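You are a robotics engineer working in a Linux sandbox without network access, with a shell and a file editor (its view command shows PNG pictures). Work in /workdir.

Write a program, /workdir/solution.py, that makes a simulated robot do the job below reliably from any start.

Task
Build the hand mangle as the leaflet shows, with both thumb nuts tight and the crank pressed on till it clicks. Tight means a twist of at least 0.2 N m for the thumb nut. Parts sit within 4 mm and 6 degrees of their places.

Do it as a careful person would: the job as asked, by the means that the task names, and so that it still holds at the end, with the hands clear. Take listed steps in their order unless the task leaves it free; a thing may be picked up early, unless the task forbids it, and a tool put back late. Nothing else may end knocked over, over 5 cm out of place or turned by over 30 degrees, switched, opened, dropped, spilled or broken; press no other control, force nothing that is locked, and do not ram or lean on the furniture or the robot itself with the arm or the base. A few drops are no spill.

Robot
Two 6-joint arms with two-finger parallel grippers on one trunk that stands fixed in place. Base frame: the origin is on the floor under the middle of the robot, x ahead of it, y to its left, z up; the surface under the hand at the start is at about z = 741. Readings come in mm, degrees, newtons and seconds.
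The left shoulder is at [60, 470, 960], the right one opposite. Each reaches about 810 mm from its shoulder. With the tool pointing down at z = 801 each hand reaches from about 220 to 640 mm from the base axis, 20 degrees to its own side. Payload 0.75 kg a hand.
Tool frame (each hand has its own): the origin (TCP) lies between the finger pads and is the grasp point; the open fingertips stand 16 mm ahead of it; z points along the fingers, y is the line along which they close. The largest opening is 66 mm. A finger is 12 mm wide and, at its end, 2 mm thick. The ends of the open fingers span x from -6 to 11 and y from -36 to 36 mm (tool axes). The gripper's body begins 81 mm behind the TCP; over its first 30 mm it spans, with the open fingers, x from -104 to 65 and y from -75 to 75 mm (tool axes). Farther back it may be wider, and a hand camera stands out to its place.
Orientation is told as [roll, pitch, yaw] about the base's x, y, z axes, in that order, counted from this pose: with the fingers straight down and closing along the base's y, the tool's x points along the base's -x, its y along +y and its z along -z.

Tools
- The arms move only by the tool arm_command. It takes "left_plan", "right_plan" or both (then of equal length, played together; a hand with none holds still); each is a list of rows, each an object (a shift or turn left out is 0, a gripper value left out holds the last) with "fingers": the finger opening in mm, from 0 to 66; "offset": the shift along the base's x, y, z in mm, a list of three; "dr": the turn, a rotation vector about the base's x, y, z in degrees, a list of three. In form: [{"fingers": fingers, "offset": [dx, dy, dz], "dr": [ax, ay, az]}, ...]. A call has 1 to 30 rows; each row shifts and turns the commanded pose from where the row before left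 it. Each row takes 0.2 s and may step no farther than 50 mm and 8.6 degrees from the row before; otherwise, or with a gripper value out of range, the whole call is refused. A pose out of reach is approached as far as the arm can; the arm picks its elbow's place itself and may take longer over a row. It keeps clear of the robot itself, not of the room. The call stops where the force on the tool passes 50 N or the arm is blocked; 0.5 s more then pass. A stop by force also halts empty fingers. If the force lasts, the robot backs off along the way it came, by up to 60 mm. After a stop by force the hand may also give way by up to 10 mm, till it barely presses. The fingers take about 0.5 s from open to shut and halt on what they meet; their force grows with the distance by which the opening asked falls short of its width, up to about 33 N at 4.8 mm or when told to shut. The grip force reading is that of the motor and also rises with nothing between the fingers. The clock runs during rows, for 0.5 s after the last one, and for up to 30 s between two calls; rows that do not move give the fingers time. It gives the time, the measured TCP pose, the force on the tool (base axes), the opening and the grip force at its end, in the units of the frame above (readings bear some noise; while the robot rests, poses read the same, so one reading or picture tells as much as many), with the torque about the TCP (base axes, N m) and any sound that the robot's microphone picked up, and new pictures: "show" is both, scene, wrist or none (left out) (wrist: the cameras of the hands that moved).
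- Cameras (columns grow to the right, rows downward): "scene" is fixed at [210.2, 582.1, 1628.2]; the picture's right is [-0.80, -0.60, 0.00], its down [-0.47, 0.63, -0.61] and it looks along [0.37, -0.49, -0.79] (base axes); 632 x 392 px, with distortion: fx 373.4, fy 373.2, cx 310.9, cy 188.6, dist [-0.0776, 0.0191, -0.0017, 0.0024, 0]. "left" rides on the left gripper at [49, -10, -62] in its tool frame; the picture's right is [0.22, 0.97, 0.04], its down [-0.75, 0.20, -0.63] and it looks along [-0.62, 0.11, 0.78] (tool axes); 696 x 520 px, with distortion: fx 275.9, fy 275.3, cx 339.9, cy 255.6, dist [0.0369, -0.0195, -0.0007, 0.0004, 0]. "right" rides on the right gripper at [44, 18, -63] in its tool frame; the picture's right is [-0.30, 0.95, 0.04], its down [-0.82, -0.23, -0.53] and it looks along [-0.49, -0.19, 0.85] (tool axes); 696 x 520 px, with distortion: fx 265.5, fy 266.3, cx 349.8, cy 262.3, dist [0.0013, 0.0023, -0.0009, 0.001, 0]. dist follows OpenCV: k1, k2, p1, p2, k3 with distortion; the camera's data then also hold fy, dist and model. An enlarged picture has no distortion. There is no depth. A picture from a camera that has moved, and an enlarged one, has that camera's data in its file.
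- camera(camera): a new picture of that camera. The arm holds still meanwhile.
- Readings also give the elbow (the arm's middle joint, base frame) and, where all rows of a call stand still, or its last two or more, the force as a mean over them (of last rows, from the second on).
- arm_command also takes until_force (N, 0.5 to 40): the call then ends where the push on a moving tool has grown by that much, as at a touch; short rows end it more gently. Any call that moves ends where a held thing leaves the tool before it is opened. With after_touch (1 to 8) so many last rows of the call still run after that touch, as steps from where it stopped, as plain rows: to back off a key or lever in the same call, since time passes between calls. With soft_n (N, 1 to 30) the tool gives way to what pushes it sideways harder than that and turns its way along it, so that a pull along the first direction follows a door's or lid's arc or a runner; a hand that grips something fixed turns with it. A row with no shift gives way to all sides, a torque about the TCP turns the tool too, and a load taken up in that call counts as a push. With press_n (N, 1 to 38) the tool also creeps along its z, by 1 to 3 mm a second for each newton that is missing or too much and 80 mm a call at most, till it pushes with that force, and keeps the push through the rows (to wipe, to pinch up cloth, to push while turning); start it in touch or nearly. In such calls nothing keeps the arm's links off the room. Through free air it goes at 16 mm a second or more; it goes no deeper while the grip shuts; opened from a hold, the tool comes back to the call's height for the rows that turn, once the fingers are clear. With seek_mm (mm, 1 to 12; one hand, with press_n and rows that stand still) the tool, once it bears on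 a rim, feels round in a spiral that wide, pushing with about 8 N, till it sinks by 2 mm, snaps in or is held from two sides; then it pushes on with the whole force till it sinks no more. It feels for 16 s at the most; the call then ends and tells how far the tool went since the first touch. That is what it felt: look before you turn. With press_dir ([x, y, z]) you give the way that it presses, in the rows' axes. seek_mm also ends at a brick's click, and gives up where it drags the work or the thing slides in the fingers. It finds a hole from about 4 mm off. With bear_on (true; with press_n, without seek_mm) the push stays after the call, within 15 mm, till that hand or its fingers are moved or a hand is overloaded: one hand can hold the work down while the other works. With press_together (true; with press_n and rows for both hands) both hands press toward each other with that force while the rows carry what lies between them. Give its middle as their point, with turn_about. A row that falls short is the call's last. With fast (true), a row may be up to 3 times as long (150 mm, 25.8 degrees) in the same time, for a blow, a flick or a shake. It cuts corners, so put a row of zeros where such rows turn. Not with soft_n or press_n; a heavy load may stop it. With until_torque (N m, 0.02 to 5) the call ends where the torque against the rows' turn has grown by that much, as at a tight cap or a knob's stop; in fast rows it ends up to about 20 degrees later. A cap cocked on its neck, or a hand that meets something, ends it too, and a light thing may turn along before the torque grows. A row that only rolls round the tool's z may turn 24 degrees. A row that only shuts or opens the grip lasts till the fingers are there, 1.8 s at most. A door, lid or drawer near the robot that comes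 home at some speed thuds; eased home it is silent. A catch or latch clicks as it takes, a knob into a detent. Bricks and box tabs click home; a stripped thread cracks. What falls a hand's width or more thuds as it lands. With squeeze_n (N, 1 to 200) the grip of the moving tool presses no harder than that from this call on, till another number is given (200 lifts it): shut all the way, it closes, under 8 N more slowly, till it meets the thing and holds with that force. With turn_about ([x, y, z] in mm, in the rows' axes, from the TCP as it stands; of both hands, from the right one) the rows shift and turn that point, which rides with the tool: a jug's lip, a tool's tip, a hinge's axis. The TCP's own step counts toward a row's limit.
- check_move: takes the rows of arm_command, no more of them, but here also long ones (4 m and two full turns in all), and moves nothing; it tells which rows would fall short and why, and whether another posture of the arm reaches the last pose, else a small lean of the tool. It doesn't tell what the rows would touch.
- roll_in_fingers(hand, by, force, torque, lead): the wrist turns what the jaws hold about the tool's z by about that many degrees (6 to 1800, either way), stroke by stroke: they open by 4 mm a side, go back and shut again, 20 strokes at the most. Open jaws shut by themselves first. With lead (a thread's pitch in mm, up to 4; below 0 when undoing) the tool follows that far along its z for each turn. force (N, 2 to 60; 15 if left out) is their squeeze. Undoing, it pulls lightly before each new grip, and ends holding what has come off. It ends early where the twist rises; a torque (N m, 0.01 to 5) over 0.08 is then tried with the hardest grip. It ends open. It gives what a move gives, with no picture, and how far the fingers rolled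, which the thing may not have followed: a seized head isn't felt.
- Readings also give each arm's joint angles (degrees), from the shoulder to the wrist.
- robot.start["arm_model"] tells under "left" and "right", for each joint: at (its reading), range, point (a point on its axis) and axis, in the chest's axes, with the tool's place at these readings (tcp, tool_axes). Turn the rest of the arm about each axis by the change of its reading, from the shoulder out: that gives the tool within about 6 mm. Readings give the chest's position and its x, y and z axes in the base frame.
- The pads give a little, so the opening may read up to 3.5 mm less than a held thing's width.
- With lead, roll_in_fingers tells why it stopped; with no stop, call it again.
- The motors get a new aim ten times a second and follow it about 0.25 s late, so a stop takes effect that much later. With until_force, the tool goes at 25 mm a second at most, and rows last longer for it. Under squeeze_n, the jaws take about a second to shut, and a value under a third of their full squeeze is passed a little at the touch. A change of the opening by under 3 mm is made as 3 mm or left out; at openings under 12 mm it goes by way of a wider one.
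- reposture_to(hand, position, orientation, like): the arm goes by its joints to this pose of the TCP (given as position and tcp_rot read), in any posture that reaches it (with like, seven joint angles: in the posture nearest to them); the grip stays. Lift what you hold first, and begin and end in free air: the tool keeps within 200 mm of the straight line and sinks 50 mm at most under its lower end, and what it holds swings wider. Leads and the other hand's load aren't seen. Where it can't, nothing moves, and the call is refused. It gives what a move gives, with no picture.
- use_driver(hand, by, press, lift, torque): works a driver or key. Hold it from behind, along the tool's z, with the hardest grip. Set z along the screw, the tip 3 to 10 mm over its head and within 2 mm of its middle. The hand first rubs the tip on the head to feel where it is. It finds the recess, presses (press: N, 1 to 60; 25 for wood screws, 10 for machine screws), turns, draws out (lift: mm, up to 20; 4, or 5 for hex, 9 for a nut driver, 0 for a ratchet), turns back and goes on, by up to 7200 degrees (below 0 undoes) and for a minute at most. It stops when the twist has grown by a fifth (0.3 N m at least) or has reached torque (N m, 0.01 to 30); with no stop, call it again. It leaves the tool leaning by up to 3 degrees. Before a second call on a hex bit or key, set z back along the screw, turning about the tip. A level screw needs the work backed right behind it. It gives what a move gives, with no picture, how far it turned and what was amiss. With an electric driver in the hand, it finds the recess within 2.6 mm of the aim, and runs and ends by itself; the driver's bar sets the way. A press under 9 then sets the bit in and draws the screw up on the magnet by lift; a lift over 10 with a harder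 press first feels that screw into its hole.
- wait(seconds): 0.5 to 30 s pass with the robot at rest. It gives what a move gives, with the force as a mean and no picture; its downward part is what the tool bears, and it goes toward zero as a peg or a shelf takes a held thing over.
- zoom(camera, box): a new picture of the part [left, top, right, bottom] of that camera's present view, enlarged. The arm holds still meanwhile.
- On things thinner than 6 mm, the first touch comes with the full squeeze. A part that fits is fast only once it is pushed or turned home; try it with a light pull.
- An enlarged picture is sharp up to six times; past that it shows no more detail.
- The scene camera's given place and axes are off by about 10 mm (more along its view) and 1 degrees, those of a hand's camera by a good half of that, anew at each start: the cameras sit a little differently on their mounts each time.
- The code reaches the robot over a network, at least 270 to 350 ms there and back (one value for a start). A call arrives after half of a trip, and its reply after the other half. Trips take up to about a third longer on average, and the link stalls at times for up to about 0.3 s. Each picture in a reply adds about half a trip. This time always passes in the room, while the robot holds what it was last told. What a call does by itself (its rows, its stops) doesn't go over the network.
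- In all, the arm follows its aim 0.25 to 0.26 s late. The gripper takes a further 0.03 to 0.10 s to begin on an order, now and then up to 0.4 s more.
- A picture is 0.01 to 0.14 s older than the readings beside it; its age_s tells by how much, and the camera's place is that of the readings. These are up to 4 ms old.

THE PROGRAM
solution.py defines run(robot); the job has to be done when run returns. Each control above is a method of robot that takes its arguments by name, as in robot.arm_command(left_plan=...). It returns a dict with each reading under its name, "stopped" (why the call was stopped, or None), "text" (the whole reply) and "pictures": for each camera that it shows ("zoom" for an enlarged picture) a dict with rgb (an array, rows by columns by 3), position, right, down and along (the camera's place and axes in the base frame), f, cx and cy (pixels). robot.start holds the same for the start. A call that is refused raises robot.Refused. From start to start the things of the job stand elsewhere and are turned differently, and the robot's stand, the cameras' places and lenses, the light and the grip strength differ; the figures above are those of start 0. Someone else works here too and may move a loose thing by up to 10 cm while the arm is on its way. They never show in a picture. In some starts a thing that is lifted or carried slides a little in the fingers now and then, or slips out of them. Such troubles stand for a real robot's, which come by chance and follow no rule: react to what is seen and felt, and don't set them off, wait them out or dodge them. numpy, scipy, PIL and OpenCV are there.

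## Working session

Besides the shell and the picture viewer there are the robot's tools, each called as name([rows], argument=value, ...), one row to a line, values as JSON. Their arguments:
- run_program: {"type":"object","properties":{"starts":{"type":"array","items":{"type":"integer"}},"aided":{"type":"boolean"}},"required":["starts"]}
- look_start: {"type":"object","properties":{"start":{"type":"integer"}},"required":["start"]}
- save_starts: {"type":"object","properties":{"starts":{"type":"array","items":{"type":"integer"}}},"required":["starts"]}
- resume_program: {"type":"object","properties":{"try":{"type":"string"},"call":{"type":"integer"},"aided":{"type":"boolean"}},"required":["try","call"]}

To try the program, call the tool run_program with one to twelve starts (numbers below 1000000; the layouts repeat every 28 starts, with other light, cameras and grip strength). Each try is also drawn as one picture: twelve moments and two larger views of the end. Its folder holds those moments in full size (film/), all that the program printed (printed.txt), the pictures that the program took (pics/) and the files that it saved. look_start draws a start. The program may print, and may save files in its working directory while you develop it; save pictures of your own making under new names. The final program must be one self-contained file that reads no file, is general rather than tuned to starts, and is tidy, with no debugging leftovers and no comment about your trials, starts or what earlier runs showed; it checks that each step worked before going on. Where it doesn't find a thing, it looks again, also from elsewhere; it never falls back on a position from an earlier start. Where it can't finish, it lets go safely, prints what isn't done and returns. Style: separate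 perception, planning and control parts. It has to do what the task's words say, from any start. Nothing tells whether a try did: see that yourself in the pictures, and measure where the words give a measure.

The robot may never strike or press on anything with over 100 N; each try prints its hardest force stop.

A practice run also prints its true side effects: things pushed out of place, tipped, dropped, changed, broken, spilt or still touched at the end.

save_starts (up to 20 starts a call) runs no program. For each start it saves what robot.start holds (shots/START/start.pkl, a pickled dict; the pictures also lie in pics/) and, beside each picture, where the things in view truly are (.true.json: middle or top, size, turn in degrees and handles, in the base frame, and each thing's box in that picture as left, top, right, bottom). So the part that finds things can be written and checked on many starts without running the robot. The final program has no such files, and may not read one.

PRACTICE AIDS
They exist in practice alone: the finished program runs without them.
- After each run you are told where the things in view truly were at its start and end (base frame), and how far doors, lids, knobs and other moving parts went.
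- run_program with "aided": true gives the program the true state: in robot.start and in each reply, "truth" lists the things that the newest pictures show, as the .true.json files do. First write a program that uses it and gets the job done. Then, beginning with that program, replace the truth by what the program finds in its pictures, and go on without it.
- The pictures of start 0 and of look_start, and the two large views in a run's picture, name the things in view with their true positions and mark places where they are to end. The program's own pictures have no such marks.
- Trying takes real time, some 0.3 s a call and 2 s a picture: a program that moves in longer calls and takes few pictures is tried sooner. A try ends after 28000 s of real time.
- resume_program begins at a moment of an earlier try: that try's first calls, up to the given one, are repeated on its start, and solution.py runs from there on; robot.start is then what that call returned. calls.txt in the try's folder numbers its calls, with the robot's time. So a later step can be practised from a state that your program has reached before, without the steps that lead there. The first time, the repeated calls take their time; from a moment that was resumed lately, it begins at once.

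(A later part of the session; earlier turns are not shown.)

```bash
cd /workdir; cat src/e2_hand.py src/e3_scene.py
```

```text
# =============================================================================
# Perception: the scene as the robot knows it
# =============================================================================

def tool_reading(reply, name):
    return pose(reply[name + '_position'], Rotation.from_euler('xyz', reply[name + '_tcp_rot'], degrees=True).as_matrix() @ DOWNWARD)


def camera_reading(data):
    return pose(data['position'], Rotation.from_matrix(np.transpose([data['right'], data['down'], data['along']])).as_matrix())


class Hand:
    """Where a hand and its camera truly are, given the readings of its arm."""

    OFFSETS = np.array([1.0, 0.5, 0.5, 2.7, 2.0, 2.3]) * DEG
    WOBBLE = errors(0.8, 0.15)

    def __init__(self, name, start, estimate):
        self.name, self.estimate = name, estimate
        self.linkage = Linkage(np.add(start['arm_model'][name]['point'][1], start['chest position']))
        reading = tool_reading(start, name)
        self.mount = inverse(reading) @ camera_reading(start['pictures'][name])
        stand = estimate.add(Frame(None, shift(*self.linkage.shoulder)), errors(3, (0.45, 0.45, 0)))
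        self.joints = estimate.add(Joints(stand, self.linkage, self.linkage.joints(reading)), self.OFFSETS)
        self.tool = estimate.add(Frame(self.joints, np.eye(4)), self.WOBBLE)
        self.camera = estimate.add(Frame(self.tool, self.mount), errors((4, 4, 7), 0.45))
        self.gripper = Gripper(self.mount)
        self.opening = start[name + '_gripper_width']
        self.held = self.grip = self.pinch = None
        self.wedged = False
        self.paint = np.zeros(3)

    def follow(self, reading):
        """Takes in a new reading of the posture."""
        keep = np.exp(-norm(reading - self.joints.reading) / (40 * DEG))
        self.estimate.fade(self.tool, keep, self.WOBBLE)
        self.tool.local = blend(np.eye(4), self.tool.local, keep)
        self.joints.reading = reading

    def posture(self, tool):
        """The reading at which the tool truly has this pose."""
        return self.linkage.joints(inverse(self.joints.footing) @ tool @ inverse(self.tool.local)) - self.joints.offsets

    def tool_at(self, reading):
        return self.joints.footing @ self.linkage.tool(reading + self.joints.offsets) @ self.tool.local

    @property
    def skew(self):
        """The angle between the pads and the faces that they hold."""
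        return angle_between((self.held.local @ self.grip)[:3, 1], Y)

    @property
    def emptied(self):
        return bool(self.held) and self.opening < 0.4 * self.pinch.width

    def bulk(self):
        """Balls that cover the hand and what it holds, in the tool's frame."""
        load = apply(self.held.local, self.held.kind.shape.surface) if self.held else np.zeros((0, 3))
        return np.r_[self.gripper.balls(self.opening), np.pad(load, ((0, 0), (0, 1)))]

    @property
    def solids(self):
        return [solid.placed(self.tool.pose) for solid in self.gripper.solids(self.opening)]

    def screens(self):
        """The fingers in the camera's frame."""
        return [finger.placed(inverse(self.camera.local)) for finger in self.gripper.fingers(self.opening, 1.0)]

    def align_camera(self, pictures):
        """Finds how the camera sits from the fingers, which alone stay sharp in the mean of several pictures."""
        mean = dict(pictures[0], rgb=np.mean([data['rgb'] for data in pictures], 0, np.float32).astype(np.uint8))
        tool = self.tool.pose
        fit = fit_pose([Picture(mean, self.camera.pose)], self.gripper.outline(self.opening), tool, tool[:3, 3],
                       self.estimate.freedom(self.tool, self.camera, tool[:3, 3]))
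        if fit.match < 0.6:
            raise Trouble(f"the {self.name} camera doesn't show its fingers")
        self.estimate.absorb(self.tool, self.camera, fit, errors(0.15, 0.25))
        self.gripper = Gripper(self.camera.local)


class Shot(Picture):
    """A picture from a hand's camera."""

    def __init__(self, hand, data):
        self.hand = hand
        self.reading = hand.linkage.joints(camera_reading(data) @ inverse(hand.mount))
        super().__init__(data, None, hand.screens())
        self.fits = {}
        self.renew()

    def renew(self):
        self.camera = self.hand.tool_at(self.reading) @ self.hand.camera.local

    @contextmanager
    def moment(self):
        """Puts the estimate of the hand back for a while to the posture in which the picture was taken."""
        now = self.hand.joints.reading
        self.hand.follow(self.reading)
        self.renew()
        yield
        self.renew()
        self.hand.follow(now)

    def sight(self, shape, T):
        """How well it would show a placed shape."""
        points = apply(T, corners(shape.vertices.min(0), shape.vertices.max(0)))
        return self.shows(points).mean() * self.focal[0] / norm(self.eye - points.mean(0))


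class Thing(Frame):
    """A thing in the scene; it comes clear when it is raised by its lift.

    It is fast once screwed or clicked on, and missed when a picture or a grip has failed to find it in its place.
    """

    def __init__(self, kind, parent, T):
        super().__init__(parent, inverse(parent.pose) @ T)
        self.kind = kind
        self.seat = self.holder = None
        self.fast = self.missed = False
        self.failed_grips = []
        self.lift = 30 if kind is POST else 15

    @property
    def loose(self):
        return self.kind not in FLAT and self.seat is None

    @property
    def middle(self):
        return apply(self.pose, self.kind.shape.middle)

    @property
    def tilt(self):
        """Its angle against the way in which it usually lies."""
        return min(angle_between((self.pose @ S)[:3, :3] @ self.kind.downs[0], -Z) for S in self.kind.symmetries)

    @property
    def misfit(self):
        """How far it sits from its seat's place, as a share of what is allowed; a nut may still stand high, the pan less than others."""
        place = self.kind.alike(self.seat.place, self.local)
        twist = twist_between(place, self.local, place[:3, 3])
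        axle = place[:3, :3] @ self.kind.axle
        twist[2] += {NUT: -1, PAN: 1.3}.get(self.kind, 0) * np.clip(twist[2], 0, 8)
        return max(norm(twist[:3]) / 4, norm(twist[3:] - twist[3:] @ axle * axle) / max(6 * DEG, 3 / self.kind.shape.radius))

    @property
    def solids(self):
        return self.kind.shape.placed(self.pose)

    @property
    def skin(self):
        return apply(self.pose, self.kind.shape.skin)

    def correct(self, error):
        axle = self.kind.axle
        super().correct(np.r_[error[:3], error[3:] - error[3:] @ axle * axle])

    def guises(self):
        """Poses that it may have instead: swung round between the pads or on its axle, or like one that it was mistaken for."""
        if self.holder:
            return [self.parent.pose @ turn(Y, angle * DEG, (PAD_MIDDLE, 0, 10)) @ self.local for angle in range(-90, 91, 12)]
        if self.seat:
            return [self.pose @ turn(X, angle * DEG) for angle in range(12, 360, 12) if self.kind is CRANK]
        return [self.pose @ likeness for likeness in self.kind.likenesses]

    def leeway(self):
        """Columns of twists by which it may move all at once: in the fingers, in its seat or on the table."""
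        middle, sway = self.middle, min(8.0, 500 / self.kind.shape.radius)
        if self.holder:
            tool = self.holder.tool.pose
            basis = freedom(middle, (4, 2, 4), (sway / 2, 9, sway / 2), apply(tool, (PAD_MIDDLE, 0, 10)), tool)
        elif self.seat:
            basis = freedom(middle, 2.5, np.array([0.4, 0.4, 0.8]) * sway)
        else:
            basis = freedom(middle, (8, 8, 1.5 * self.loose), np.array([0.3 * self.loose, 0.3 * self.loose, 1]) * sway)
        axle = self.pose[:3, :3] @ self.kind.axle
        basis[3:] -= np.outer(axle, axle @ basis[3:])
        return basis
class Scene:
    """The hands, the table and the things on it."""

    FLOOR = errors(0.3, 0.1)
    LOW, HIGH = np.array([190, -720]), np.array([840, 640])

    def __init__(self, start):
        self.estimate = Estimate()
        self.hands = {name: Hand(name, start, self.estimate) for name in ('left', 'right')}
        self.top = self.estimate.add(Frame(None, shift(z=741)), errors((0, 0, 10), (0.1, 0.1, 0)))
        self.things = []

    @property
    def level(self):
        return self.top.pose[2, 3]

    def the(self, kind):
        return next(thing for thing in self.things if thing.kind is kind)

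    def other(self, hand):
        return next(other for other in self.hands.values() if other is not hand)

    def part_in(self, seat):
        return next((thing for thing in self.things if thing.seat is seat), None)

    def lying(self):
        return [thing for thing in self.things if thing.loose and not thing.holder]

    def missing(self):
        return list((Counter(STOCK) - Counter(thing.kind for thing in self.things)).elements())

    def add(self, kind, T, doubt):
        self.things.append(self.estimate.add(Thing(kind, self.top, T), doubt))
        return self.things[-1]

    def solids(self, *without):
        return [solid for thing in self.things if thing not in without for solid in thing.solids]

    def bodies(self, *without):
        """The solids that stand out from the table and the boards."""
        return [solid for thing in self.things if thing not in without for solid in thing.solids[thing.kind in FLOORS:]]

    def unsettle(self, thing, share):
        """Allows for a thing having moved by a share of its leeway."""
        self.estimate.loosen({thing: share}, thing.middle, thing.leeway())

    def sway(self):
        """Allows for the base having been nudged, and for the posts having swayed about their places with the parts on them."""
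        base = self.the(BASE)
        self.unsettle(base, 0.05)
        stack = {thing: apply(thing.local, thing.kind.shape.vertices) for thing in self.things if thing.seat}
        for side in (-1, 1):
            shares = {thing: (0.5 + side * points[:, 0].mean() / (2 * POST_X)) * points[:, 2].max() / POST_TOP for thing, points in stack.items()}
            self.estimate.loosen(shares, base.middle, freedom(base.middle, (1.5, 1.5, 0)))
        for thing in stack:
            self.unsettle(thing, 0.1)
            if thing.kind not in (NUT, CRANK):
                place = base.pose @ thing.kind.alike(thing.seat.place, thing.local)
                self.estimate.absorb(thing, base, Fit(place, thing.middle, np.diag(errors(6, 6) ** -2)), errors())

    def ground(self, thing):
        """Takes in that a loose thing rests on the table or on a board, where it lies nearly so."""
        kind, middle = thing.kind, thing.middle
        shadow = apply(thing.pose, kind.shape.vertices) * (1, 1, 0) + (self.level + 1) * Z
        on_board = np.any([self.the(board).solids[0].distance(shadow) < 0 for board in BOARDS], 0).mean()
        rise = self.level + BOARD * on_board + apply(kind.rest(kind.downs[0]), kind.shape.middle)[2] - middle[2]
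        if on_board in (0, 1) and thing.tilt < 10 * DEG and abs(rise) < 9 and kind not in (WASHER, CRANK):
            self.estimate.absorb(thing, self.top, Fit(shift(z=rise) @ thing.pose, middle, np.diag(errors(2 * Z))), errors())

    def grasp(self, hand, thing, grip, pinch):
        """From now on the thing moves with the hand."""
        self.estimate.hand_over(thing, hand.tool)
        hand.held, hand.grip, hand.pinch, hand.wedged, thing.holder, thing.seat = thing, grip, pinch, True, hand, None
        self.unsettle(thing, 0.3)
        self.square(hand)

    def square(self, hand):
        """Once the fingers have closed to its width, they have squared and centred the held thing."""
        thing = hand.held
        if hand.wedged and hand.opening < hand.pinch.width + 2:
            skew, touch = hand.skew, apply(thing.local @ hand.grip, (PAD_MIDDLE, 0, FINGERTIP - hand.pinch.depth))
            thing.local = shift(y=-touch[1]) @ turn(unit(np.cross((thing.local @ hand.grip)[:3, 1], Y)), skew, touch) @ thing.local
            self.unsettle(thing, min(skew / (8 * DEG), 1.3))
            hand.wedged = False

    def release(self, hand, T, seat=None):
        """From now on the held thing rests near this pose, on the table or in a seat."""
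        thing = hand.held
        self.estimate.hand_over(thing, self.the(BASE) if seat else self.top)
        hand.held, thing.holder, thing.seat = None, None, seat
        thing.local, thing.lift = inverse(thing.parent.pose) @ T, max(thing.lift, seat.way[2] if seat else 0)
        self.unsettle(thing, 0.4)

    def drop(self, hand):
        """Notes that the held thing has fallen out of a hand, to somewhere near the table below."""
        thing = hand.held
        self.release(hand, shift(*thing.middle[:2], self.level) @ thing.kind.rest(thing.kind.downs[0]))
        thing.missed = True

    def refit(self, shot, thing, least=20, jumpy=False):
        """Corrects the estimate if a picture shows a thing, and returns the fit, or None if it is out of view.

        A jumpy thing is also looked for within its leeway.
        """
        kind, pivot, camera = thing.kind, thing.middle, shot.hand.camera
        giver = thing.holder.solids if thing.holder is self.other(shot.hand) else []
        with shot.moment():
            screens = self._in_the_way(self.bodies(thing) + giver, [shot], pivot, kind.shape.radius)
            basis = 1.3 * self.estimate.freedom(thing, camera, pivot)
            fit = fit_pose([shot], kind.shape, thing.pose, pivot, basis, screens)
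            if fit.count < least:
                return None
            if jumpy and fit.match < 0.8:
                wide = np.c_[basis, thing.leeway()]
                other = fit_pose([shot], kind.shape, thing.pose, pivot, np.linalg.cholesky(wide @ wide.T), screens, 4)
                if other.count > 0.7 * fit.count and other.match > max(fit.match + 0.08, kind.least_match + 0.04):
                    self.unsettle(thing, 1)
                    fit = other
            if kind.shown_by(fit):
                shot.fits[thing] = fit.placed(inverse(shot.camera))
                self.estimate.absorb(thing, camera, fit, self.FLOOR)
        return fit

    def reconsider(self, shots, thing):
        """Tries the other poses that a thing may have; returns True if one of them is taken for being clearly better."""
        shape, poses = thing.kind.shape, [thing.pose, *thing.guises()]
        if len(poses) == 1:
            return False
        screens = self._in_the_way(self.bodies(thing), shots, thing.middle, 2 * shape.radius)
        pivots = [apply(T, shape.middle) for T in poses]
        fits = [fit_pose(shots, shape, T, pivot, freedom(pivot, 4, 4), screens) for T, pivot in zip(poses, pivots)]
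        merits = self._merits(shots, thing.kind, fits, screens) * [fit.count / (fit.count + 20) for fit in fits]
        best = fits[merits.argmax()]
        if merits.max() < merits[0] + 0.1 or best.match < max(fits[0].match, thing.kind.least_match + 0.1):
            return False
        thing.local = inverse(thing.parent.pose) @ best.pose
        self.estimate.fade(thing, 0, errors(2, 3))
        return True

    def observe(self, shot, *wanted):
        """Takes in a picture from the work; returns those of the wanted things that are missed.

        The base is judged together with the parts on it.
        """
        hand, base = shot.hand, self.the(BASE)
        if hand.held:
            self.square(hand)
            self.unsettle(hand.held, 0.8 if hand.wedged else 0.1)
        near = [thing for thing in self.things if thing.kind not in FLAT and norm(thing.skin - hand.tool.pose[:3, 3], axis=1).min() < 110]
        evidence = 0.0
        for thing in dict.fromkeys([base, *wanted, *near]):
            if thing in wanted and thing in self.lying():
                self.reconsider([shot], thing)
            fit = self.refit(shot, thing, 60 if thing is base else 20, thing in wanted)
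            if fit and thing in wanted and not thing.kind.shown_by(fit) and self.reconsider([shot], thing):
                fit = self.refit(shot, thing)
            if not fit:
                continue
            if thing in wanted and thing is not base:
                thing.missed = not thing.kind.shown_by(fit)
                if thing in self.lying() and not thing.missed:
                    self.ground(thing)
            elif thing.loose:
                thing.missed |= fit.count > 150 and fit.match < 0.25
            else:
                evidence += fit.count * (fit.match - thing.kind.least_match)
        base.missed = evidence < -20
        return [thing for thing in wanted if thing.missed]

    def stays(self, shots, thing):
        """Whether most of the best pictures show a thing in its place."""
        self.unsettle(thing, 0.2)
        views = sorted(shots, key=lambda shot: -shot.sight(thing.kind.shape, thing.pose))[:4]
        if thing.seat:
            self.reconsider(views, thing)
        fits = [self.refit(shot, thing) for shot in views]
        return sum(1 if thing.kind.shown_by(fit) else -1 for fit in fits if fit) >= 0

    def recheck(self, shots):
        """Finds the base and the loose things again; returns the parts that were not in their places."""
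        base = self.the(BASE)
        if not self.stays(shots, base):
            field = EdgeField(shots, self.LOW, self.HIGH, self.level, 4)
            base.local = inverse(self.top.pose) @ field.scan(BASE.shape, np.eye(4), 2 * np.pi)[0][1]
            self.unsettle(base, 1)
            if not self.stays(shots, base):
                raise Lost("the base isn't to be seen")
        gone = [thing for thing in self.lying() if thing.missed or not self.stays(shots, thing)]
        return self.find_anew(shots, gone) + [thing for thing in self.things if thing.seat and thing.missed]

    def find_anew(self, shots, gone):
        """Searches the table for these things, and returns them as they are found; one that shows nowhere is kept where it was."""
        self.things = [thing for thing in self.things if thing not in gone]
        known = len(self.things)
        self.take_stock(shots, (0, 0, 2))
        for thing in gone:
            if thing.kind in self.missing():
                self.things.append(thing)
        return self.things[known:]

    def explore(self, shots):
        """Finds everything for the first time."""
        self.things = []
        self.calibrate(shots)
        self.take_stock(shots, (0, 0, 1))
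        if set(self.missing()) & set(BOARDS):
            self.things = []
            raise Lost("a board isn't to be seen")
        self.settle(shots)
        self.find_table(shots)

    def settle(self, shots):
        """Works the estimate out anew from the fits in pictures of a scene that stood still."""
        for _ in range(2):
            self.estimate.restart()
            for shot in shots:
                with shot.moment():
                    for thing, fit in shot.fits.items():
                        self.estimate.absorb(thing, shot.hand.camera, fit.placed(shot.camera), self.FLOOR)
                        shot.renew()
            for thing in self.lying():
                self.ground(thing)
        for shot in shots:
            shot.renew()

    def calibrate(self, shots):
        """Finds the base, and from its many views how far the arms' readings are off."""
        shape = BASE.shape
        ahead = upright(*(self.LOW + self.HIGH) / 2, self.level, np.pi / 2)
        for first in sorted(shots, key=lambda shot: -shot.sight(shape, ahead)):
            T = EdgeField([first], self.LOW, self.HIGH, self.level, 5).scan(shape, np.eye(4), 2 * np.pi)[0][1]
            fit = fit_pose([first], shape, T, T[:3, 3], freedom(T[:3, 3], 12, 3))
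            if fit.match > 0.62:
                break
        else:
            raise Trouble("the base isn't to be seen")
        base = self.add(BASE, upright(*fit.pose[:2, 3], self.level, yaw_of(fit.pose)), errors((40, 40, 0), (0, 0, 8)))
        for shot in sorted(shots, key=lambda shot: (shot is not first, -shot.sight(shape, base.pose))):
            self.refit(shot, base, 60)
        self.settle(shots)
        for hand in self.hands.values():
            own = [shot for shot in shots if shot.hand is hand and shot.fits]
            if len(own) < 4:
                raise Trouble(f'the {hand.name} camera shows the base too seldom')
            hand.paint = self._tint(own, apply(base.pose, shape.core))

    @staticmethod
    def _tint(shots, points, screens=()):
        tints = []
        for shot in shots:
            seen = shot.shows(points, screens)
            if seen.mean() > 0.4:
                tints.append(np.log(np.median(shot.sample(shot.rgb, shot.pixels(points[seen])), 0) + 8) - shot.hand.paint)
        return np.median(tints, 0) if tints else np.full(3, np.nan)

    def _off_colour(self, shots, kind, T, screens):
        """What to take off a fit's match for a colour that isn't the kind's."""
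        red, green, blue = self._tint(shots, apply(T, kind.shape.core), screens)
        if kind.colour is None or np.isnan(green):
            return 0.0
        return 0.02 * max(0.0, norm((np.r_[green, red - green, blue - green] - kind.colour) / (0.3, 0.12, 0.16)) ** 2 - 4)

    @staticmethod
    def _in_the_way(solids, shots, centre, radius):
        """The solids that may hide something of a ball from these pictures."""
        centres = np.reshape([solid.ball[0] for solid in solids], (-1, 3))
        radii = np.array([solid.ball[1] for solid in solids])
        near = np.zeros(len(solids), bool)
        for shot in shots:
            line = centre - shot.eye
            share = np.clip((centres - shot.eye) @ line / (line @ line), 0, 1)
            near |= norm(shot.eye + share[:, None] * line - centres, axis=1) < radii + radius
        return list(itertools.compress(solids, near))

    @staticmethod
    def _merits(shots, kind, fits, screens):
        """The matches of rival fits; among the best ones, the kind's mark adds or takes off."""
        merits = np.array([fit.match for fit in fits])
        for number in np.flatnonzero(merits > merits.max() - 0.15) if kind.mark else ():
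            T, pivot = fits[number].pose, fits[number].pivot
            mark = refine_pose(shots, kind.mark, T, T, pivot, freedom(pivot, 0.2, 20 / kind.shape.radius), screens + kind.shape.placed(T), (3,))
            merits[number] += (mark.match - 0.3) * mark.count / (mark.count + 10)
        return merits

    def _try_out(self, shots, kind, T, others, least):
        """The fit of a kind of thing near a pose, turned round as it fits best, and its merit."""
        shape, pivot = kind.shape, apply(T, kind.shape.middle)
        shots = sorted(shots, key=lambda shot: -shot.sight(shape, T))[:5]
        screens = self._in_the_way(others, shots, pivot, shape.radius)
        off_colour = self._off_colour(shots, kind, T, screens)
        if off_colour > 0.85 - least or any(solid.distance(apply(T, shape.core)).min() < -2 for solid in screens):
            return None, 0.0
        basis = freedom(pivot, (4, 4, 0), (0, 0, 2)) if kind in FLAT else freedom(pivot, (2, 2, 1.2), min(6, 200 / shape.radius))
        fits = [fit_pose(shots, shape, T, pivot, basis, screens, 1)]
        if fits[0].match - off_colour < least - 0.12:
            return None, 0.0
        fits += [fit_pose(shots, shape, fits[0].pose @ likeness, pivot, basis / 2, screens, 0) for likeness in kind.likenesses]
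        merits = self._merits(shots, kind, fits, screens) - off_colour - [0.2 * ((fit.pose @ inverse(T))[2, 2] < 0.5) for fit in fits]
        best = fits[merits.argmax()]
        unmarked = kind is LONG_ROLLER and merits.max() < best.match - off_colour + 0.08
        return (None, 0.0) if unmarked or best.match - off_colour < least else (best, merits.max())

    def search(self, field, kind, effort):
        """The best fit of a kind of thing where no known thing is, or None.

        With an effort of 1 it tries more places and all the ways in which the thing can lie, and is content with less.
        With 2 it also tries how the thing may have fallen onto or against others.
        """
        boards = [thing for thing in self.things if thing.kind in BOARDS]
        shape, others = kind.shape, self.bodies(*(boards if kind in (POST, WASHER) else ()))
        if kind in BOARDS:
            others = [board.solids[0] for board in boards]
        heights = (0,) if kind in FLAT else (0, BOARD, PEG) if kind is WASHER else (0, BOARD, PLATE) if effort > 1 else (0, BOARD)
        least = 0.15 if kind in FIXTURES else kind.least_match - 0.03 if effort or shape.radius > 60 else 0.62
        best, most = None, 0.0
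        for number, down in enumerate([kind.downs[:1], kind.downs, [*kind.downs, *kind.slants()]][effort]):
            aslant = number >= len(kind.downs)
            if aslant and best and most > 1.25:
                break
            tries, taken = 16 if effort and not number else 4, [] if aslant else self._standing_out(others, effort)
            for score, T in field.scan(shape, kind.rest(down), kind.span(down), heights, tries, taken):
                score -= 0.1 * bool(number) + 0.05 * aslant
                if score + 0.8 + 0.4 * bool(kind.mark) > most:
                    fit, merit = self._try_out(field.pictures, kind, T, others, least + 0.08 * aslant)
                    if fit and score + merit > most:
                        best, most = fit, score + merit
        return best

    def _standing_out(self, solids, effort):
        """The solids on which no thing is looked for."""
        return [solid for solid in solids if effort < 2 or solid.box[1][2] > self.level + PLATE + 4]

    def take_stock(self, shots, efforts):
        """Adds what the pictures show of the missing things; the short roller is the one that isn't the long one."""
        for effort in efforts:
            if not self.missing():
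                break
            fine = EdgeField(shots, self.LOW, self.HIGH, self.level, known=self._standing_out(self.bodies(), effort))
            coarse = fine.regridded((100, -800), (1000, 800), 4)
            for kind in self.missing():
                if kind is SHORT_ROLLER and LONG_ROLLER in self.missing():
                    continue
                fit = self.search(coarse if kind.shape.radius > 120 else fine, kind, effort)
                if fit:
                    fixed = kind in FIXTURES
                    doubt = errors((8, 8, 0), (0, 0, 2)) if fixed else errors(2, min(4, 100 / kind.shape.radius))
                    thing = self.add(kind, fit.pose, doubt)
                    for shot in sorted(shots, key=lambda shot: -shot.sight(kind.shape, fit.pose))[:0 if fixed else 5]:
                        self.refit(shot, thing)

    def find_table(self, shots):
        field = EdgeField(shots, (100, -850), (1000, 850), self.level, 5, self.solids())
        near = np.mean([self.the(kind).middle for kind in BOARDS], 0) + 130 * X
        T = field.scan(TABLE.shape, shift(y=-350), 2 * np.pi, near=(near, 110))[0][1]
        self.add(TABLE, T, errors())
```

```bash
cd /workdir; cat src/g1_servo.py src/g2_arm.py
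```

```text
# =============================================================================
# Control: moving the arms
# =============================================================================

class Servo:
    """Learns how far the soft joints trail their command, and commands them so that they end where they should.

    A joint trails by its sag under the arm's and the load's weight, by its play against the way it last moved, and by
    a rest that holds till it turns back. A Kalman filter tracks these, and the error of the command as it is counted here.
    """

    GIVE = np.array([1.3, 0.44, 0.35, 3.0, 1.2, 3.0]) * DEG
    SCATTER = np.array([0.07, 0.16, 0.16, 0.08, 0.1, 0.08]) * DEG
    REST = np.arange(18, 24)

    def __init__(self, linkage, q):
        self.linkage = linkage
        sag, play = [0, 0.16, 0.16, 0.75, 0.45, 2.0], [0.11, 0.58, 0.42, 0.17, 0.2, 0.16]
        self.state = np.r_[np.zeros(6), sag, play, np.zeros(7)] * DEG
        self.covariance = np.diag((0.25 * self.state) ** 2)
        self.heading = np.zeros(6)
        self.command, self.mass = None, 0.0
        self.restart(q)

    def _terms(self, q):
        """The matrix that turns the state into each joint's lag."""
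        own, load = self.linkage.weights(q)
        friction = np.r_[1, 0.5 + 0.115 * abs(own[1] + self.state[-1] * load[1]), 1, 1, 1, 1]
        return np.c_[np.zeros((6, 6)), np.diag(own), -np.diag(friction * self.heading), np.eye(6), self.GIVE * load]

    def _forget(self, index, doubts):
        self.covariance[index, :] = self.covariance[:, index] = 0
        self.covariance[index, index] = np.square(doubts)

    def _fade(self, keep):
        self.state[self.REST] *= keep
        self.covariance[self.REST] *= keep[:, None]
        self.covariance[:, self.REST] *= keep
        self.covariance[self.REST, self.REST] += (1 - keep ** 2) * self.SCATTER ** 2

    def restart(self, q):
        """Works the commanded pose out anew from a posture, after a call that has changed it by itself."""
        self.command = self.linkage.tool(q - self._terms(q) @ self.state)
        self._forget(np.arange(6), errors(5, 0.8))

    def carry(self, mass):
        self.state[-1] = self.mass = mass
        self._forget([-1], 0.3 * mass)

    @property
    def aim(self):
        """The posture in which the arm would rest in free air."""
        q = self.linkage.joints(self.command)
        return q + self._terms(q + self._terms(q) @ self.state) @ self.state

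    def rows(self, postures):
        """The rows of an arm command that lead from the aim through these postures."""
        rows, before = [], self.aim
        for q in postures:
            turned = ((q - before) * self.heading <= 0) & (np.abs(q - before) > 0.06 * DEG)
            self.heading = np.where(turned, np.sign(q - before), self.heading)
            q = np.where((q - before) * self.heading > 0, q, before)
            self._fade(~turned * np.exp(-norm(q - before) / (25 * DEG)))
            command = self.linkage.tool(q - self._terms(q) @ self.state)
            step = twist_between(self.command, command, self.command[:3, 3])
            pieces = int(max(norm(step[:3]) / 49.5, norm(step[3:]) / (8.5 * DEG))) + 1
            rows += pieces * [{'offset': (step[:3] / pieces).tolist(), 'dr': (step[3:] / pieces / DEG).tolist()}]
            self.covariance[:3, :3] += np.eye(3) * (0.012 + 0.002 * norm(step[:3]))
            self.covariance[3:6, 3:6] += np.eye(3) * (0.03 * DEG) ** 2
            self.command, before = command, q
        return rows

    def learn(self, q):
        """Takes in the posture at which a move through free air has ended; an odd one counts for less, but casts doubt on the command."""
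        to_joints = np.linalg.solve(self.linkage.jacobian(q, self.command[:3, 3]),
                                    block_diag(np.eye(3), self.command[:3, :3]))
        terms = np.c_[to_joints, self._terms(q)[:, 6:]]
        noise = to_joints * errors(0.33, 0.12)
        spread = terms @ self.covariance @ terms.T + noise @ noise.T
        surprise = wrap(q - self.aim)
        oddness = max(1, surprise @ np.linalg.solve(spread, surprise) / 20)
        spread *= oddness ** 2
        gain = np.linalg.solve(spread, terms @ self.covariance).T
        self.state += gain @ surprise
        self.covariance -= gain @ spread @ gain.T
        self.command = shift(*self.state[:3]) @ self.command @ pose(rotation=rotation_matrix(self.state[3:6]))
        self.state[:6] = 0
        if oddness > 2:
            self.covariance[:6, :6] += np.diag(errors(3, 1) ** 2)
class Arm:
    """Moves one hand, and keeps the scene told of it."""

    ROWS = 30

    def __init__(self, robot, scene, hand, pair):
        self.robot, self.scene, self.hand, self.pair = robot, scene, hand, pair
        self.reading = hand.joints.reading
        self.servo = Servo(hand.linkage, self.reading)
        self.home = leaning(280, np.sign(hand.linkage.shoulder[1]) * 500, 1100, 0, 0)
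        self.reply = self.shot = None
        self.clicked = self.shut = False

    @property
    def other(self):
        return next(arm for arm in self.pair if arm is not self)

    def take_in(self, reply):
        hand = self.hand
        self.reply, self.reading = reply, hand.linkage.joints(tool_reading(reply, hand.name))
        hand.opening = reply[hand.name + '_gripper_width']
        hand.follow(self.reading)
        if reply['stopped']:
            self.servo.restart(self.reading)

    def command(self, plans, **until):
        """Plays plans; returns True if they were ended early, which is a trouble unless a condition for it is given."""
        try:
            reply = self.robot.arm_command(**plans, **until)
        except self.robot.Refused as refusal:
            for arm in self.pair:
                arm.servo.restart(arm.reading)
            raise Trouble(f'a move is refused: {refusal}') from refusal
        for arm in self.pair:
            arm.take_in(reply)
        self.clicked |= any(sound in str(reply.get('heard')) for sound in ('snap', 'click'))
        if reply['stopped'] and (not until or 'limit' in reply['stopped']):
            raise Lost(reply['stopped'])
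        if self.hand.emptied:
            raise Lost(f'the {self.hand.held.kind.name} has slipped out of the fingers')
        return bool(reply['stopped'])

    def send(self, rows, **until):
        return any(self.command({self.hand.name + '_plan': rows[first:first + self.ROWS]}, **until) for first in range(0, len(rows), self.ROWS))

    @property
    def aim(self):
        """The pose in which the tool would rest in free air."""
        return self.hand.tool_at(self.servo.aim)

    def line(self, tools, pace):
        """Postures that lead straight from pose to pose, by about pace mm each, as far as the arm reaches."""
        path = [self.aim]
        for tool in tools:
            start = path[-1]
            twist = twist_between(start, tool, start[:3, 3])
            count = int(max(norm(twist[:3]), 150 * norm(twist[3:])) / pace) + 1
            path += [blend(start, tool, (step + 1) / count) for step in range(count)]
        postures = self.hand.posture(np.array(path))
        slack = Linkage.slack(postures)
        for first in np.flatnonzero(slack < min(slack[0] - 0.1, -0.1))[:1]:
            postures[first:] = postures[first - 1]
        return postures[1:]

    def about_tool(self, moves):
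        """The postures for poses given against the aim; a mere roll leaves all joints but the last at rest."""
        linkage, offsets = self.hand.linkage, self.hand.joints.offsets
        return linkage.joints(linkage.tool(self.servo.aim + offsets) @ moves) - offsets

    def follow(self, postures):
        """Goes through these postures; with a load too heavy for the shoulder to lift, the hand tilts a little instead."""
        linkage, q, postures = self.hand.linkage, self.servo.aim, np.array(postures)
        if linkage.burden(q, self.servo.mass) > 0.95:
            axes, _, tool = linkage.chain(q)
            tilt = np.linalg.solve(linkage.jacobian(q, tool[:3, 3]), np.r_[0, 0, 0, axes[1]])
            lowest = np.maximum.accumulate(np.maximum(postures[:, 1], q[1]))
            postures += np.outer(lowest - postures[:, 1], tilt / tilt[1])
        self.send(self.servo.rows(postures))

    def push(self, *tools, pace=7):
        """Aims at these poses in turn, though the hand may be in touch with something."""
        self.follow(self.line(tools, pace))

    def glide(self, *tools, pace=15):
        """Goes straight through free air."""
        self.push(*tools, pace=pace)
        self.servo.learn(self.reading)

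    def run_up(self, tool, onward):
        """Comes to a pose with each joint already moving as it will onward, so that its play is taken up."""
        *postures, last = self.line([shift(*-4 * onward) @ tool], 8)
        end = self.hand.posture(tool)
        back = last - 0.35 * DEG * np.sign(end - last)
        self.follow([*postures, back, *np.linspace(back, end, 4)])
        self.servo.learn(self.reading)

    def travel(self, tool, short_by=0):
        """Goes to a pose by a free route, or till it is within some distance of it."""
        route = plan_route(self.scene, self.hand, self.servo.aim, self.hand.posture(tool))
        far = np.flatnonzero(norm((self.hand.tool_at(route) - tool)[:, :3, 3], axis=1) >= short_by)
        if len(far):
            self.send(self.servo.rows(route[:far[-1] + 1]))
            self.servo.learn(self.reading)

    def park(self):
        if norm((self.hand.tool.pose - self.home)[:3, 3]) > 30:
            self.travel(self.home)

    def relax(self):
        """Stops pressing on whatever the hand touches."""
        self.send(self.servo.rows([self.reading]))

    def press(self, tool, point, way, force):
        """Presses one way with a point of the tool, harder and harder, up to a force or a click.

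        Each soft joint is aimed as far beyond the tool's pose as its share of the load asks, so that the tool doesn't twist.
        """
        q = self.hand.posture(tool)
        give = Servo.GIVE * (way @ self.hand.linkage.jacobian(q, point)[:3]) / 1000
        for load in np.arange(4, force, 3):
            if self.clicked or -way @ self.reply[self.hand.name + '_ft_force'] > force:
                break
            self.follow(np.linspace(self.servo.aim, q + load * give, 5)[1:])

    def fingers(self, opening):
        self.shut, self.clicked = not opening, False
        if abs(opening - self.hand.opening) > 2:
            self.send([{'fingers': opening}])

    def snap(self):
        name = self.hand.name
        self.shot = Shot(self.hand, self.robot.camera(camera=name)['pictures'][name])
        self.reading = self.shot.reading
        self.hand.follow(self.reading)
        return self.shot

    def look(self, *wanted):
        """Takes a picture into the scene, and makes sure that these things are where they should be."""
        for thing in self.scene.observe(self.snap(), *wanted):
            raise Lost(f"the {self.hand.name} camera doesn't show the {thing.kind.name} in its place")
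```

```bash
cd /workdir; cat src/h1_skills.py
```

```text
# =============================================================================
# Control: taking and putting parts
# =============================================================================

PRESS = 4.0
BRACE = 24.0
SNAP = 36.0


def close_in(arm, thing, carry, tolerance):
    """Brings the open fingers round a thing, looking at it on the way; returns False if it lies otherwise than planned for."""
    hand, planned = arm.hand, carry.tool(thing.pose)
    arm.scene.unsettle(thing, 0.15)
    for back in (30, 0):
        arm.look(thing)
        change = twist_between(planned, carry.tool(thing.pose), planned[:3, 3])
        if max(norm(change[:3]) / 8, norm(change[3:]) / (6 * DEG)) > tolerance:
            return False
        if back:
            arm.glide(carry.tool(thing.pose) @ shift(z=-back))
    tool = carry.tool(thing.pose)
    on_floor = Room(arm.scene).clearance(hand, tool[None], hand.bulk())[1][0] < 1.5
    arm.push(shift(z=-2.0 * on_floor) @ tool)
    if norm((hand.tool.pose - tool)[:3, 3]) > 5 + 2 * on_floor:
        raise Trouble(f'the fingers are held up on their way round the {thing.kind.name}')
    return True


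def reach_for(arm, thing, carry, tolerance=1.0):
    """Goes to a thing and closes in on it; where that doesn't work out, the hand draws back again."""
    standoff, there = carry.tool(thing.pose) @ shift(z=-STANDOFF), False
    arm.fingers(carry.source.opening(carry.pinch))
    arm.travel(standoff)
    try:
        there = close_in(arm, thing, carry, tolerance)
    finally:
        if not there:
            arm.push(standoff, pace=15)
    return there


def grip(arm, thing, carry):
    """Shuts the fingers, and makes sure that they stop at the thing's width; tilted fingers may stop earlier."""
    arm.fingers(0)
    width = arm.hand.opening
    if not max(carry.pinch.width - 5, 1) < width < carry.pinch.width + 2 + 20 * abs(carry.source.skew[1]):
        let_go(arm, carry.source.opening(carry.pinch))
        thing.missed = True
        raise Lost(f'the fingers close to {width:.0f} mm on the {thing.kind.name}')


def let_go(arm, opening, retreat=STANDOFF - 15):
    arm.fingers(opening)
    arm.servo.carry(0)
    arm.glide(arm.aim @ shift(z=-20), arm.aim @ shift(z=-retreat), pace=12)


def draw_up(arm, height):
    """Lifts a part off its guide in short steps, steering back onto the line so that it doesn't jam; returns whether it comes.

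    A post in a holder is first turned square to that, and is given up before it takes the board along.
    A part that has been tried before may come more slowly.
    """
    thing, start, board = arm.hand.held, arm.hand.tool.pose, arm.scene.the(RIGHT_BOARD)
    foot, patience, trim, rise = thing.pose[:3, 3], min(1 + len(thing.failed_grips), 3), np.zeros(2), 0.0
    in_holder = thing.kind is POST and any(solid.distance(foot + 10 * Z) < 0 for solid in board.solids)
    if in_holder:
        start = turn(Z, wrap(yaw_of(board.pose) - yaw_of(thing.pose), np.pi / 2), foot) @ start
        arm.push(start)
    for _ in range(int(height / 5) * patience):
        aim = min(rise + 12, height + 4)
        arm.push(shift(*trim, aim) @ start)
        *aside, rise = thing.pose[:3, 3] - foot
        trim = np.clip(trim - 0.7 * np.array(aside), -7, 7)
        if rise > height - 7:
            return True
        if in_holder and rise < 20 and aim - rise > 3.5 + 2.5 * patience:
            break
    arm.push(start)
    return False


def pick(arm, thing, carry):
    """Takes a part up; a roller that lies too far out for the shoulder is first drawn nearer."""
    if not reach_for(arm, thing, carry):
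        return
    grip(arm, thing, carry)
    arm.scene.grasp(arm.hand, thing, carry.grip, carry.pinch)
    overload = arm.hand.linkage.burden(arm.reading, thing.kind.mass) - 0.92
    if overload > 0.015:
        axle, tool = thing.pose[:3, :3] @ thing.kind.axle * (1, 1, 0), arm.hand.tool.pose
        inward = axle * np.sign(axle @ (arm.hand.linkage.shoulder - tool[:3, 3]))
        arm.push(shift(z=6) @ tool, shift(*6 * Z + 600 * overload * inward) @ tool)
    arm.servo.carry(thing.kind.mass)
    if thing.lift < 20:
        arm.glide(shift(z=thing.lift + HEADROOM) @ arm.hand.tool.pose, pace=9)
    elif not draw_up(arm, thing.lift + HEADROOM):
        arm.scene.release(arm.hand, carry.source.pose)
        raise Trouble(f'the {thing.kind.name} sticks')
    arm.look(thing)
    thing.lift = 15


def hand_over(giver, taker, thing, give, take):
    """Passes a held part from hand to hand in the air."""
    giver.travel(give.goal @ inverse(thing.local))
    giver.look(thing)
    take = replace(take, grip=inverse(give.goal) @ take.source.pose @ take.grip, source=replace(take.source, pose=give.goal))
    if reach_for(taker, thing, take, 2.5):
        grip(taker, thing, take)
        giver.hand.held = None
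        taker.scene.grasp(taker.hand, thing, take.grip, take.pinch)
        taker.servo.carry(thing.kind.mass)
        let_go(giver, give.stop.opening(give.pinch))
        taker.look(thing)


class Track:
    """The line along which a held part goes to its goal, as the newest estimate has it."""

    def __init__(self, scene, thing, carry):
        self.scene, self.thing, self.seat = scene, thing, carry.stop.seat
        self.anchor = scene.the(BASE) if self.seat else scene.top
        self.goal = inverse(self.anchor.pose) @ carry.goal
        self.length = norm(carry.stop.way)
        self.spare = (self.seat.spare if self.seat else 2.7) + carry.pinch.blur
        self.up = unit(carry.stop.way @ self.anchor.pose[:3, :3])
        entry = thing.kind.shape.placed(shift(*carry.stop.way) @ carry.goal)
        self.mates, self.guides = np.zeros((0, 3)), []
        for other in scene.things:
            if self.seat and other.kind is (self.seat.guide or BASE) and not other.loose:
                near = np.min([solid.distance(other.skin) for solid in entry], 0) < 12
                self.mates = np.r_[self.mates, other.skin[near]]
                if other.seat and near.any():
                    self.guides.append((other, other.kind.shape.skin[near].mean(0)))
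        self.grip, self.least_margin = inverse(thing.local), min(self.margin(), 0) - 2

    def part(self, height):
        """The part's pose at a height over its goal; at the entry it follows the guides, which stand a little loose."""
        offsets = [apply(guide.local, point) - apply(guide.kind.alike(guide.seat.place, guide.local), point) for guide, point in self.guides]
        offset = np.mean(offsets or [np.zeros(3)], 0) * np.clip(height / self.length, 0, 1)
        return self.anchor.pose @ shift(*offset + (height - offset @ self.up) * self.up) @ self.goal

    def tool(self, height):
        return self.part(height) @ inverse(self.thing.local)

    @property
    def onward(self):
        return -self.anchor.pose[:3, :3] @ self.up

    def height(self):
        return (apply(inverse(self.anchor.pose), self.thing.middle) - apply(self.goal, self.thing.kind.shape.middle)) @ self.up

    def margin(self):
        """How far the hand keeps from things along the line, and the arm from its limits."""
        hand, tools = self.thing.holder, np.array([self.tool(height) for height in np.linspace(0, self.length + HEADROOM, 4)])
        gaps = Room(self.scene, self.thing).clearance(hand, tools, hand.gripper.balls(hand.opening))
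        return min(np.min(gaps), 10 * Linkage.slack(hand.posture(tools)).min() - 2)

    def watch(self, arm, *others):
        """Looks at the part, and makes sure that it can still be brought home as it sits in the fingers."""
        arm.look(self.thing, *others)
        slip = self.thing.local @ self.grip
        if max(norm(slip[:3, 3]), norm(rotation_vector(slip)) / DEG) > 12 and not self.arrived() and self.margin() < self.least_margin:
            raise Trouble(f'the {self.thing.kind.name} has moved in the fingers')

    def arrived(self, grace=0.0):
        if not self.seat:
            return self.height() < self.spare + grace
        gaps = apply(self.part(0) - self.thing.pose, self.thing.kind.shape.vertices) @ self.onward
        return self.thing.fast or (max(self.height(), gaps.max() - 1.5) < self.spare + grace and norm(self.offset()) < 6)

    def rest(self):
        """The pose in which the part comes to rest when it is let go at the end of the line."""
        if not self.seat:
            return self.part(0)
        place, kind = self.anchor.pose @ self.seat.place, self.thing.kind
        if kind is CRANK:
            return pose(place[:3, 3], self.part(0)[:3, :3])
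        return self.thing.pose if kind is NUT else kind.alike(place, self.thing.pose)

    def offset(self):
        """The shift that would bring the part's middle onto the line."""
        return apply(self.part(self.height()), self.thing.kind.shape.middle) - self.thing.middle

    def miss(self):
        """How far the part is beside the line, at its farthest point."""
        return norm(apply(self.thing.pose - self.part(self.height()), self.thing.kind.shape.vertices), axis=1).max()


def bring_over(arm, track):
    """Brings a held part over its entry, with a look at the base and one at the entry on the way."""
    scene, thing, height = arm.scene, track.thing, track.length + HEADROOM
    site = [scene.the(BASE)] if track.seat else []
    if track.seat:
        scene.sway()
        arm.travel(track.tool(height), short_by=120)
        track.watch(arm, *site)
        if thing.kind not in ROLLERS:
            arm.travel(plan_vantage(scene, arm.shot, track.tool(height), track.mates))
            track.watch(arm, *site)
    arm.travel(track.tool(height))
    track.watch(arm, *site)


def line_up(arm, track, height):
    """Brings a held part onto its line at some height."""
    for _ in range(3):
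        arm.run_up(track.tool(height), track.onward)
        track.watch(arm)
        if track.miss() < 0.9 + track.thing.kind.shape.radius / 100:
            break


def descend(arm, track):
    """Lowers a held part in short steps till it is held up."""
    top = track.height()
    while True:
        before = track.height()
        aim = max(before - min(11 + 0.4 * (top - before), 20), -PRESS) if track.seat else -PRESS
        arm.push(track.tool(aim))
        if aim == -PRESS or before - track.height() < 0.55 * (before - aim):
            return


def rub(arm, track):
    """Slides a part that is held up round wider and wider circles, pressing lightly; returns whether it sinks.

    A level push makes the soft arm drift aside, which is made up for.
    """
    kind, height, (u, v) = track.thing.kind, track.height(), across(track.onward)
    centre = 0.5 * track.offset() * (kind is CRANK)
    circle = [np.cos(angle) * u + np.sin(angle) * v for angle in np.linspace(0, 2 * np.pi, 13)] + [0 * u]
    for radius in (2.5, 4.5, 6.5, 8.5)[:4 if kind in (BAR, CRANK) else 2]:
        arm.push(*(shift(*centre + radius * point) @ track.tool(height - PRESS) for point in circle), pace=9)
        track.watch(arm)
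        if track.arrived() or track.height() < height - 2:
            return True
    return False


def lower(arm, track):
    """Lowers a held part into its seat; where it is held up, rubs it about, or else lifts it and lines it up anew."""
    height = track.length
    for _ in range(3):
        line_up(arm, track, height + 4)
        for _ in range(4):
            descend(arm, track)
            track.watch(arm)
            if track.arrived():
                return
            if not rub(arm, track):
                break
        height = min(track.height() + 3, track.length)


def bed_in(arm, track):
    """Lays a roller on its bearings and lets it sink into their grooves; if a collar rides up, slides it toward the low end."""
    descend(arm, track)
    arm.servo.carry(0)
    for overshoot in (0, 8, 12, 16):
        axle = track.thing.pose[:3, 0]
        slope = axle @ track.onward
        way = axle * np.sign(slope) if abs(slope) > 0.9 * DEG else unit(track.offset())
        arm.push(shift(*overshoot * way) @ track.tool(-PRESS), pace=3)
        arm.relax()
        arm.fingers(arm.hand.pinch.width + 5)
        arm.fingers(0)
        arm.scene.unsettle(track.thing, 0.5)
        arm.look(track.thing)
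        if track.arrived():
            break


@contextmanager
def held_down(arm):
    """Has a hand bear on the base meanwhile, down and against the push on the crank, so that it doesn't slide."""
    base, hold = arm.scene.the(BASE), plan_brace(arm.scene, arm.hand)
    arm.fingers(0)
    arm.travel(base.pose @ hold @ shift(z=-STANDOFF))
    arm.look(base)
    tool = base.pose @ hold
    try:
        arm.push(tool @ shift(z=-20), tool)
        arm.press(tool, apply(tool, (PAD_MIDDLE, 0, FINGERTIP)), unit(0.3 * base.pose[:3, 0] - Z), BRACE)
        arm.scene.unsettle(base, 0.2)
        yield
    finally:
        arm.relax()
        let_go(arm, 13)
        arm.scene.unsettle(base, 0.3)
        arm.look(base)


def press_on(arm, track):
    """Slips the crank onto its axle and pushes till it clicks; then draws the roller back to the middle of its end play."""
    crank = track.thing
    with held_down(arm.other):
        arm.look(crank, arm.scene.the(BASE))
        lower(arm, track)
        if track.arrived(2):
            arm.press(track.tool(-PRESS), crank.pose[:3, 3], track.onward, SNAP)
        arm.relax()
        if not arm.clicked:
            raise Trouble("the crank doesn't click on")
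        crank.fast, pushed = True, track.height()
        for lead in range(3, 24, 2):
            if track.height() < pushed + 2.5:
                arm.push(track.tool(pushed + lead))
        arm.relax()


def leave(arm, track, opening):
    """Lets go of a held part at the end of its line, and draws back out of the way in which a crank may swing."""
    arm.scene.release(arm.hand, track.rest(), track.seat)
    arm.relax()
    let_go(arm, *((opening + 6, 110) if track.thing.fast else (opening,)))


def check_seat(arm, thing):
    """Looks at a part that has been put in its seat, from elsewhere too if in doubt; one that doesn't sit right counts as loose."""
    seen = not arm.scene.observe(arm.snap(), thing)
    for view in plan_views(arm.scene, arm.hand, thing, 170, 2 * (not seen or thing.misfit > 1)):
        arm.travel(view)
        arm.scene.unsettle(thing, 0.3)
        seen |= not arm.scene.observe(arm.snap(), thing)
    thing.missed = not seen
    if thing.missed:
        raise Lost(f"the {thing.kind.name} doesn't show in its place")
    if thing.misfit > 1.3:
        thing.seat = None
        raise Trouble(f"the {thing.kind.name} doesn't sit in its place")


def put(arm, thing, carry):
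    """Brings a held part to its seat or to a place on the table; if it doesn't go in, it is drawn out again."""
    track = Track(arm.scene, thing, carry)
    bring_over(arm, track)
    try:
        ({LONG_ROLLER: bed_in, SHORT_ROLLER: bed_in, CRANK: press_on}.get(thing.kind, lower) if track.seat else descend)(arm, track)
        if not track.arrived(0.8):
            raise (Trouble if track.seat else Lost)(f"the {thing.kind.name} doesn't go into its place")
    except Trouble:
        if not arm.hand.emptied and not thing.fast:
            way = track.offset() - (track.length + HEADROOM - track.height()) * track.onward
            arm.push(shift(*way) @ arm.hand.tool.pose, pace=10)
            raise
    leave(arm, track, carry.stop.opening(carry.pinch))
    if track.seat and not thing.fast:
        check_seat(arm, thing)
    else:
        arm.look(thing)


def lay_aside(arm):
    """Puts the held part down on the table by feel alone."""
    carry = plan_aside(arm.scene, arm.hand.held)
    track = Track(arm.scene, arm.hand.held, carry)
    arm.travel(track.tool(track.length + HEADROOM))
    descend(arm, track)
    leave(arm, track, carry.stop.opening(carry.pinch))


def drag(arm, thing, hold, way):
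    """Slides a part over the table by pressing on its top with the shut fingertips."""
    arm.fingers(0)
    arm.travel(thing.pose @ hold @ shift(z=-STANDOFF))
    arm.look(thing)
    tool = thing.pose @ hold
    arm.glide(shift(z=15) @ tool)
    arm.push(shift(z=-7) @ tool, shift(*way - 7 * Z) @ tool)
    thing.local = inverse(thing.parent.pose) @ shift(*(arm.hand.tool.pose - tool)[:2, 3]) @ thing.pose
    arm.scene.unsettle(thing, 1)
    arm.glide(shift(*way + 40 * Z) @ tool)
    arm.fingers(WIDEST)
    arm.look(thing)


def slide_base(arms, scene, goal):
    """Slides the base over the table with both hands."""
    base = scene.the(BASE)
    carries = plan_base_grips(scene, goal)
    arms[1].park()
    for arm, carry in zip(arms, carries):
        if not reach_for(arm, base, carry):
            raise Trouble('the base has been moved')
        grip(arm, base, carry)
    holds = [inverse(base.pose) @ arm.hand.tool.pose for arm in arms]
    aim = base.pose
    for _ in range(5):
        lag = twist_between(base.pose, goal, base.pose[:3, 3])
        if norm(lag[:3]) < 5 and abs(lag[5]) < 3 * DEG:
            break
        aim = moved(aim, lag, aim[:3, 3])
        if norm((aim - goal)[:3, 3]) > 50:
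            break
        push_together(arms, [aim @ hold for hold in holds])
        left, right = (arm.hand.tool.pose[:3, 3] for arm in arms)
        was_left, was_right = ((base.pose @ hold)[:3, 3] for hold in holds)
        change = np.r_[(left + right - was_left - was_right)[:2] / 2, 0, 0, 0, np.cross(unit(was_right - was_left), unit(right - left))[2]]
        base.local = inverse(scene.top.pose) @ moved(base.pose, change, (was_left + was_right) / 2)
    scene.unsettle(base, 0.5)
    push_together(arms, [arm.hand.tool.pose for arm in arms])
    for arm, carry in zip(arms, carries):
        let_go(arm, carry.stop.opening(carry.pinch))
        arm.look(base)


def push_together(arms, tools):
    """Moves both hands to their poses in one call."""
    count = min(int(max(norm((tool - arm.aim)[:3, 3]) for arm, tool in zip(arms, tools)) / 7) + 2, Arm.ROWS)
    plans = {arm.hand.name + '_plan': arm.servo.rows(arm.line([blend(arm.aim, tool, (step + 1) / count) for step in range(count)], 45))
             for arm, tool in zip(arms, tools)}
    arms[0].command(plans)
```

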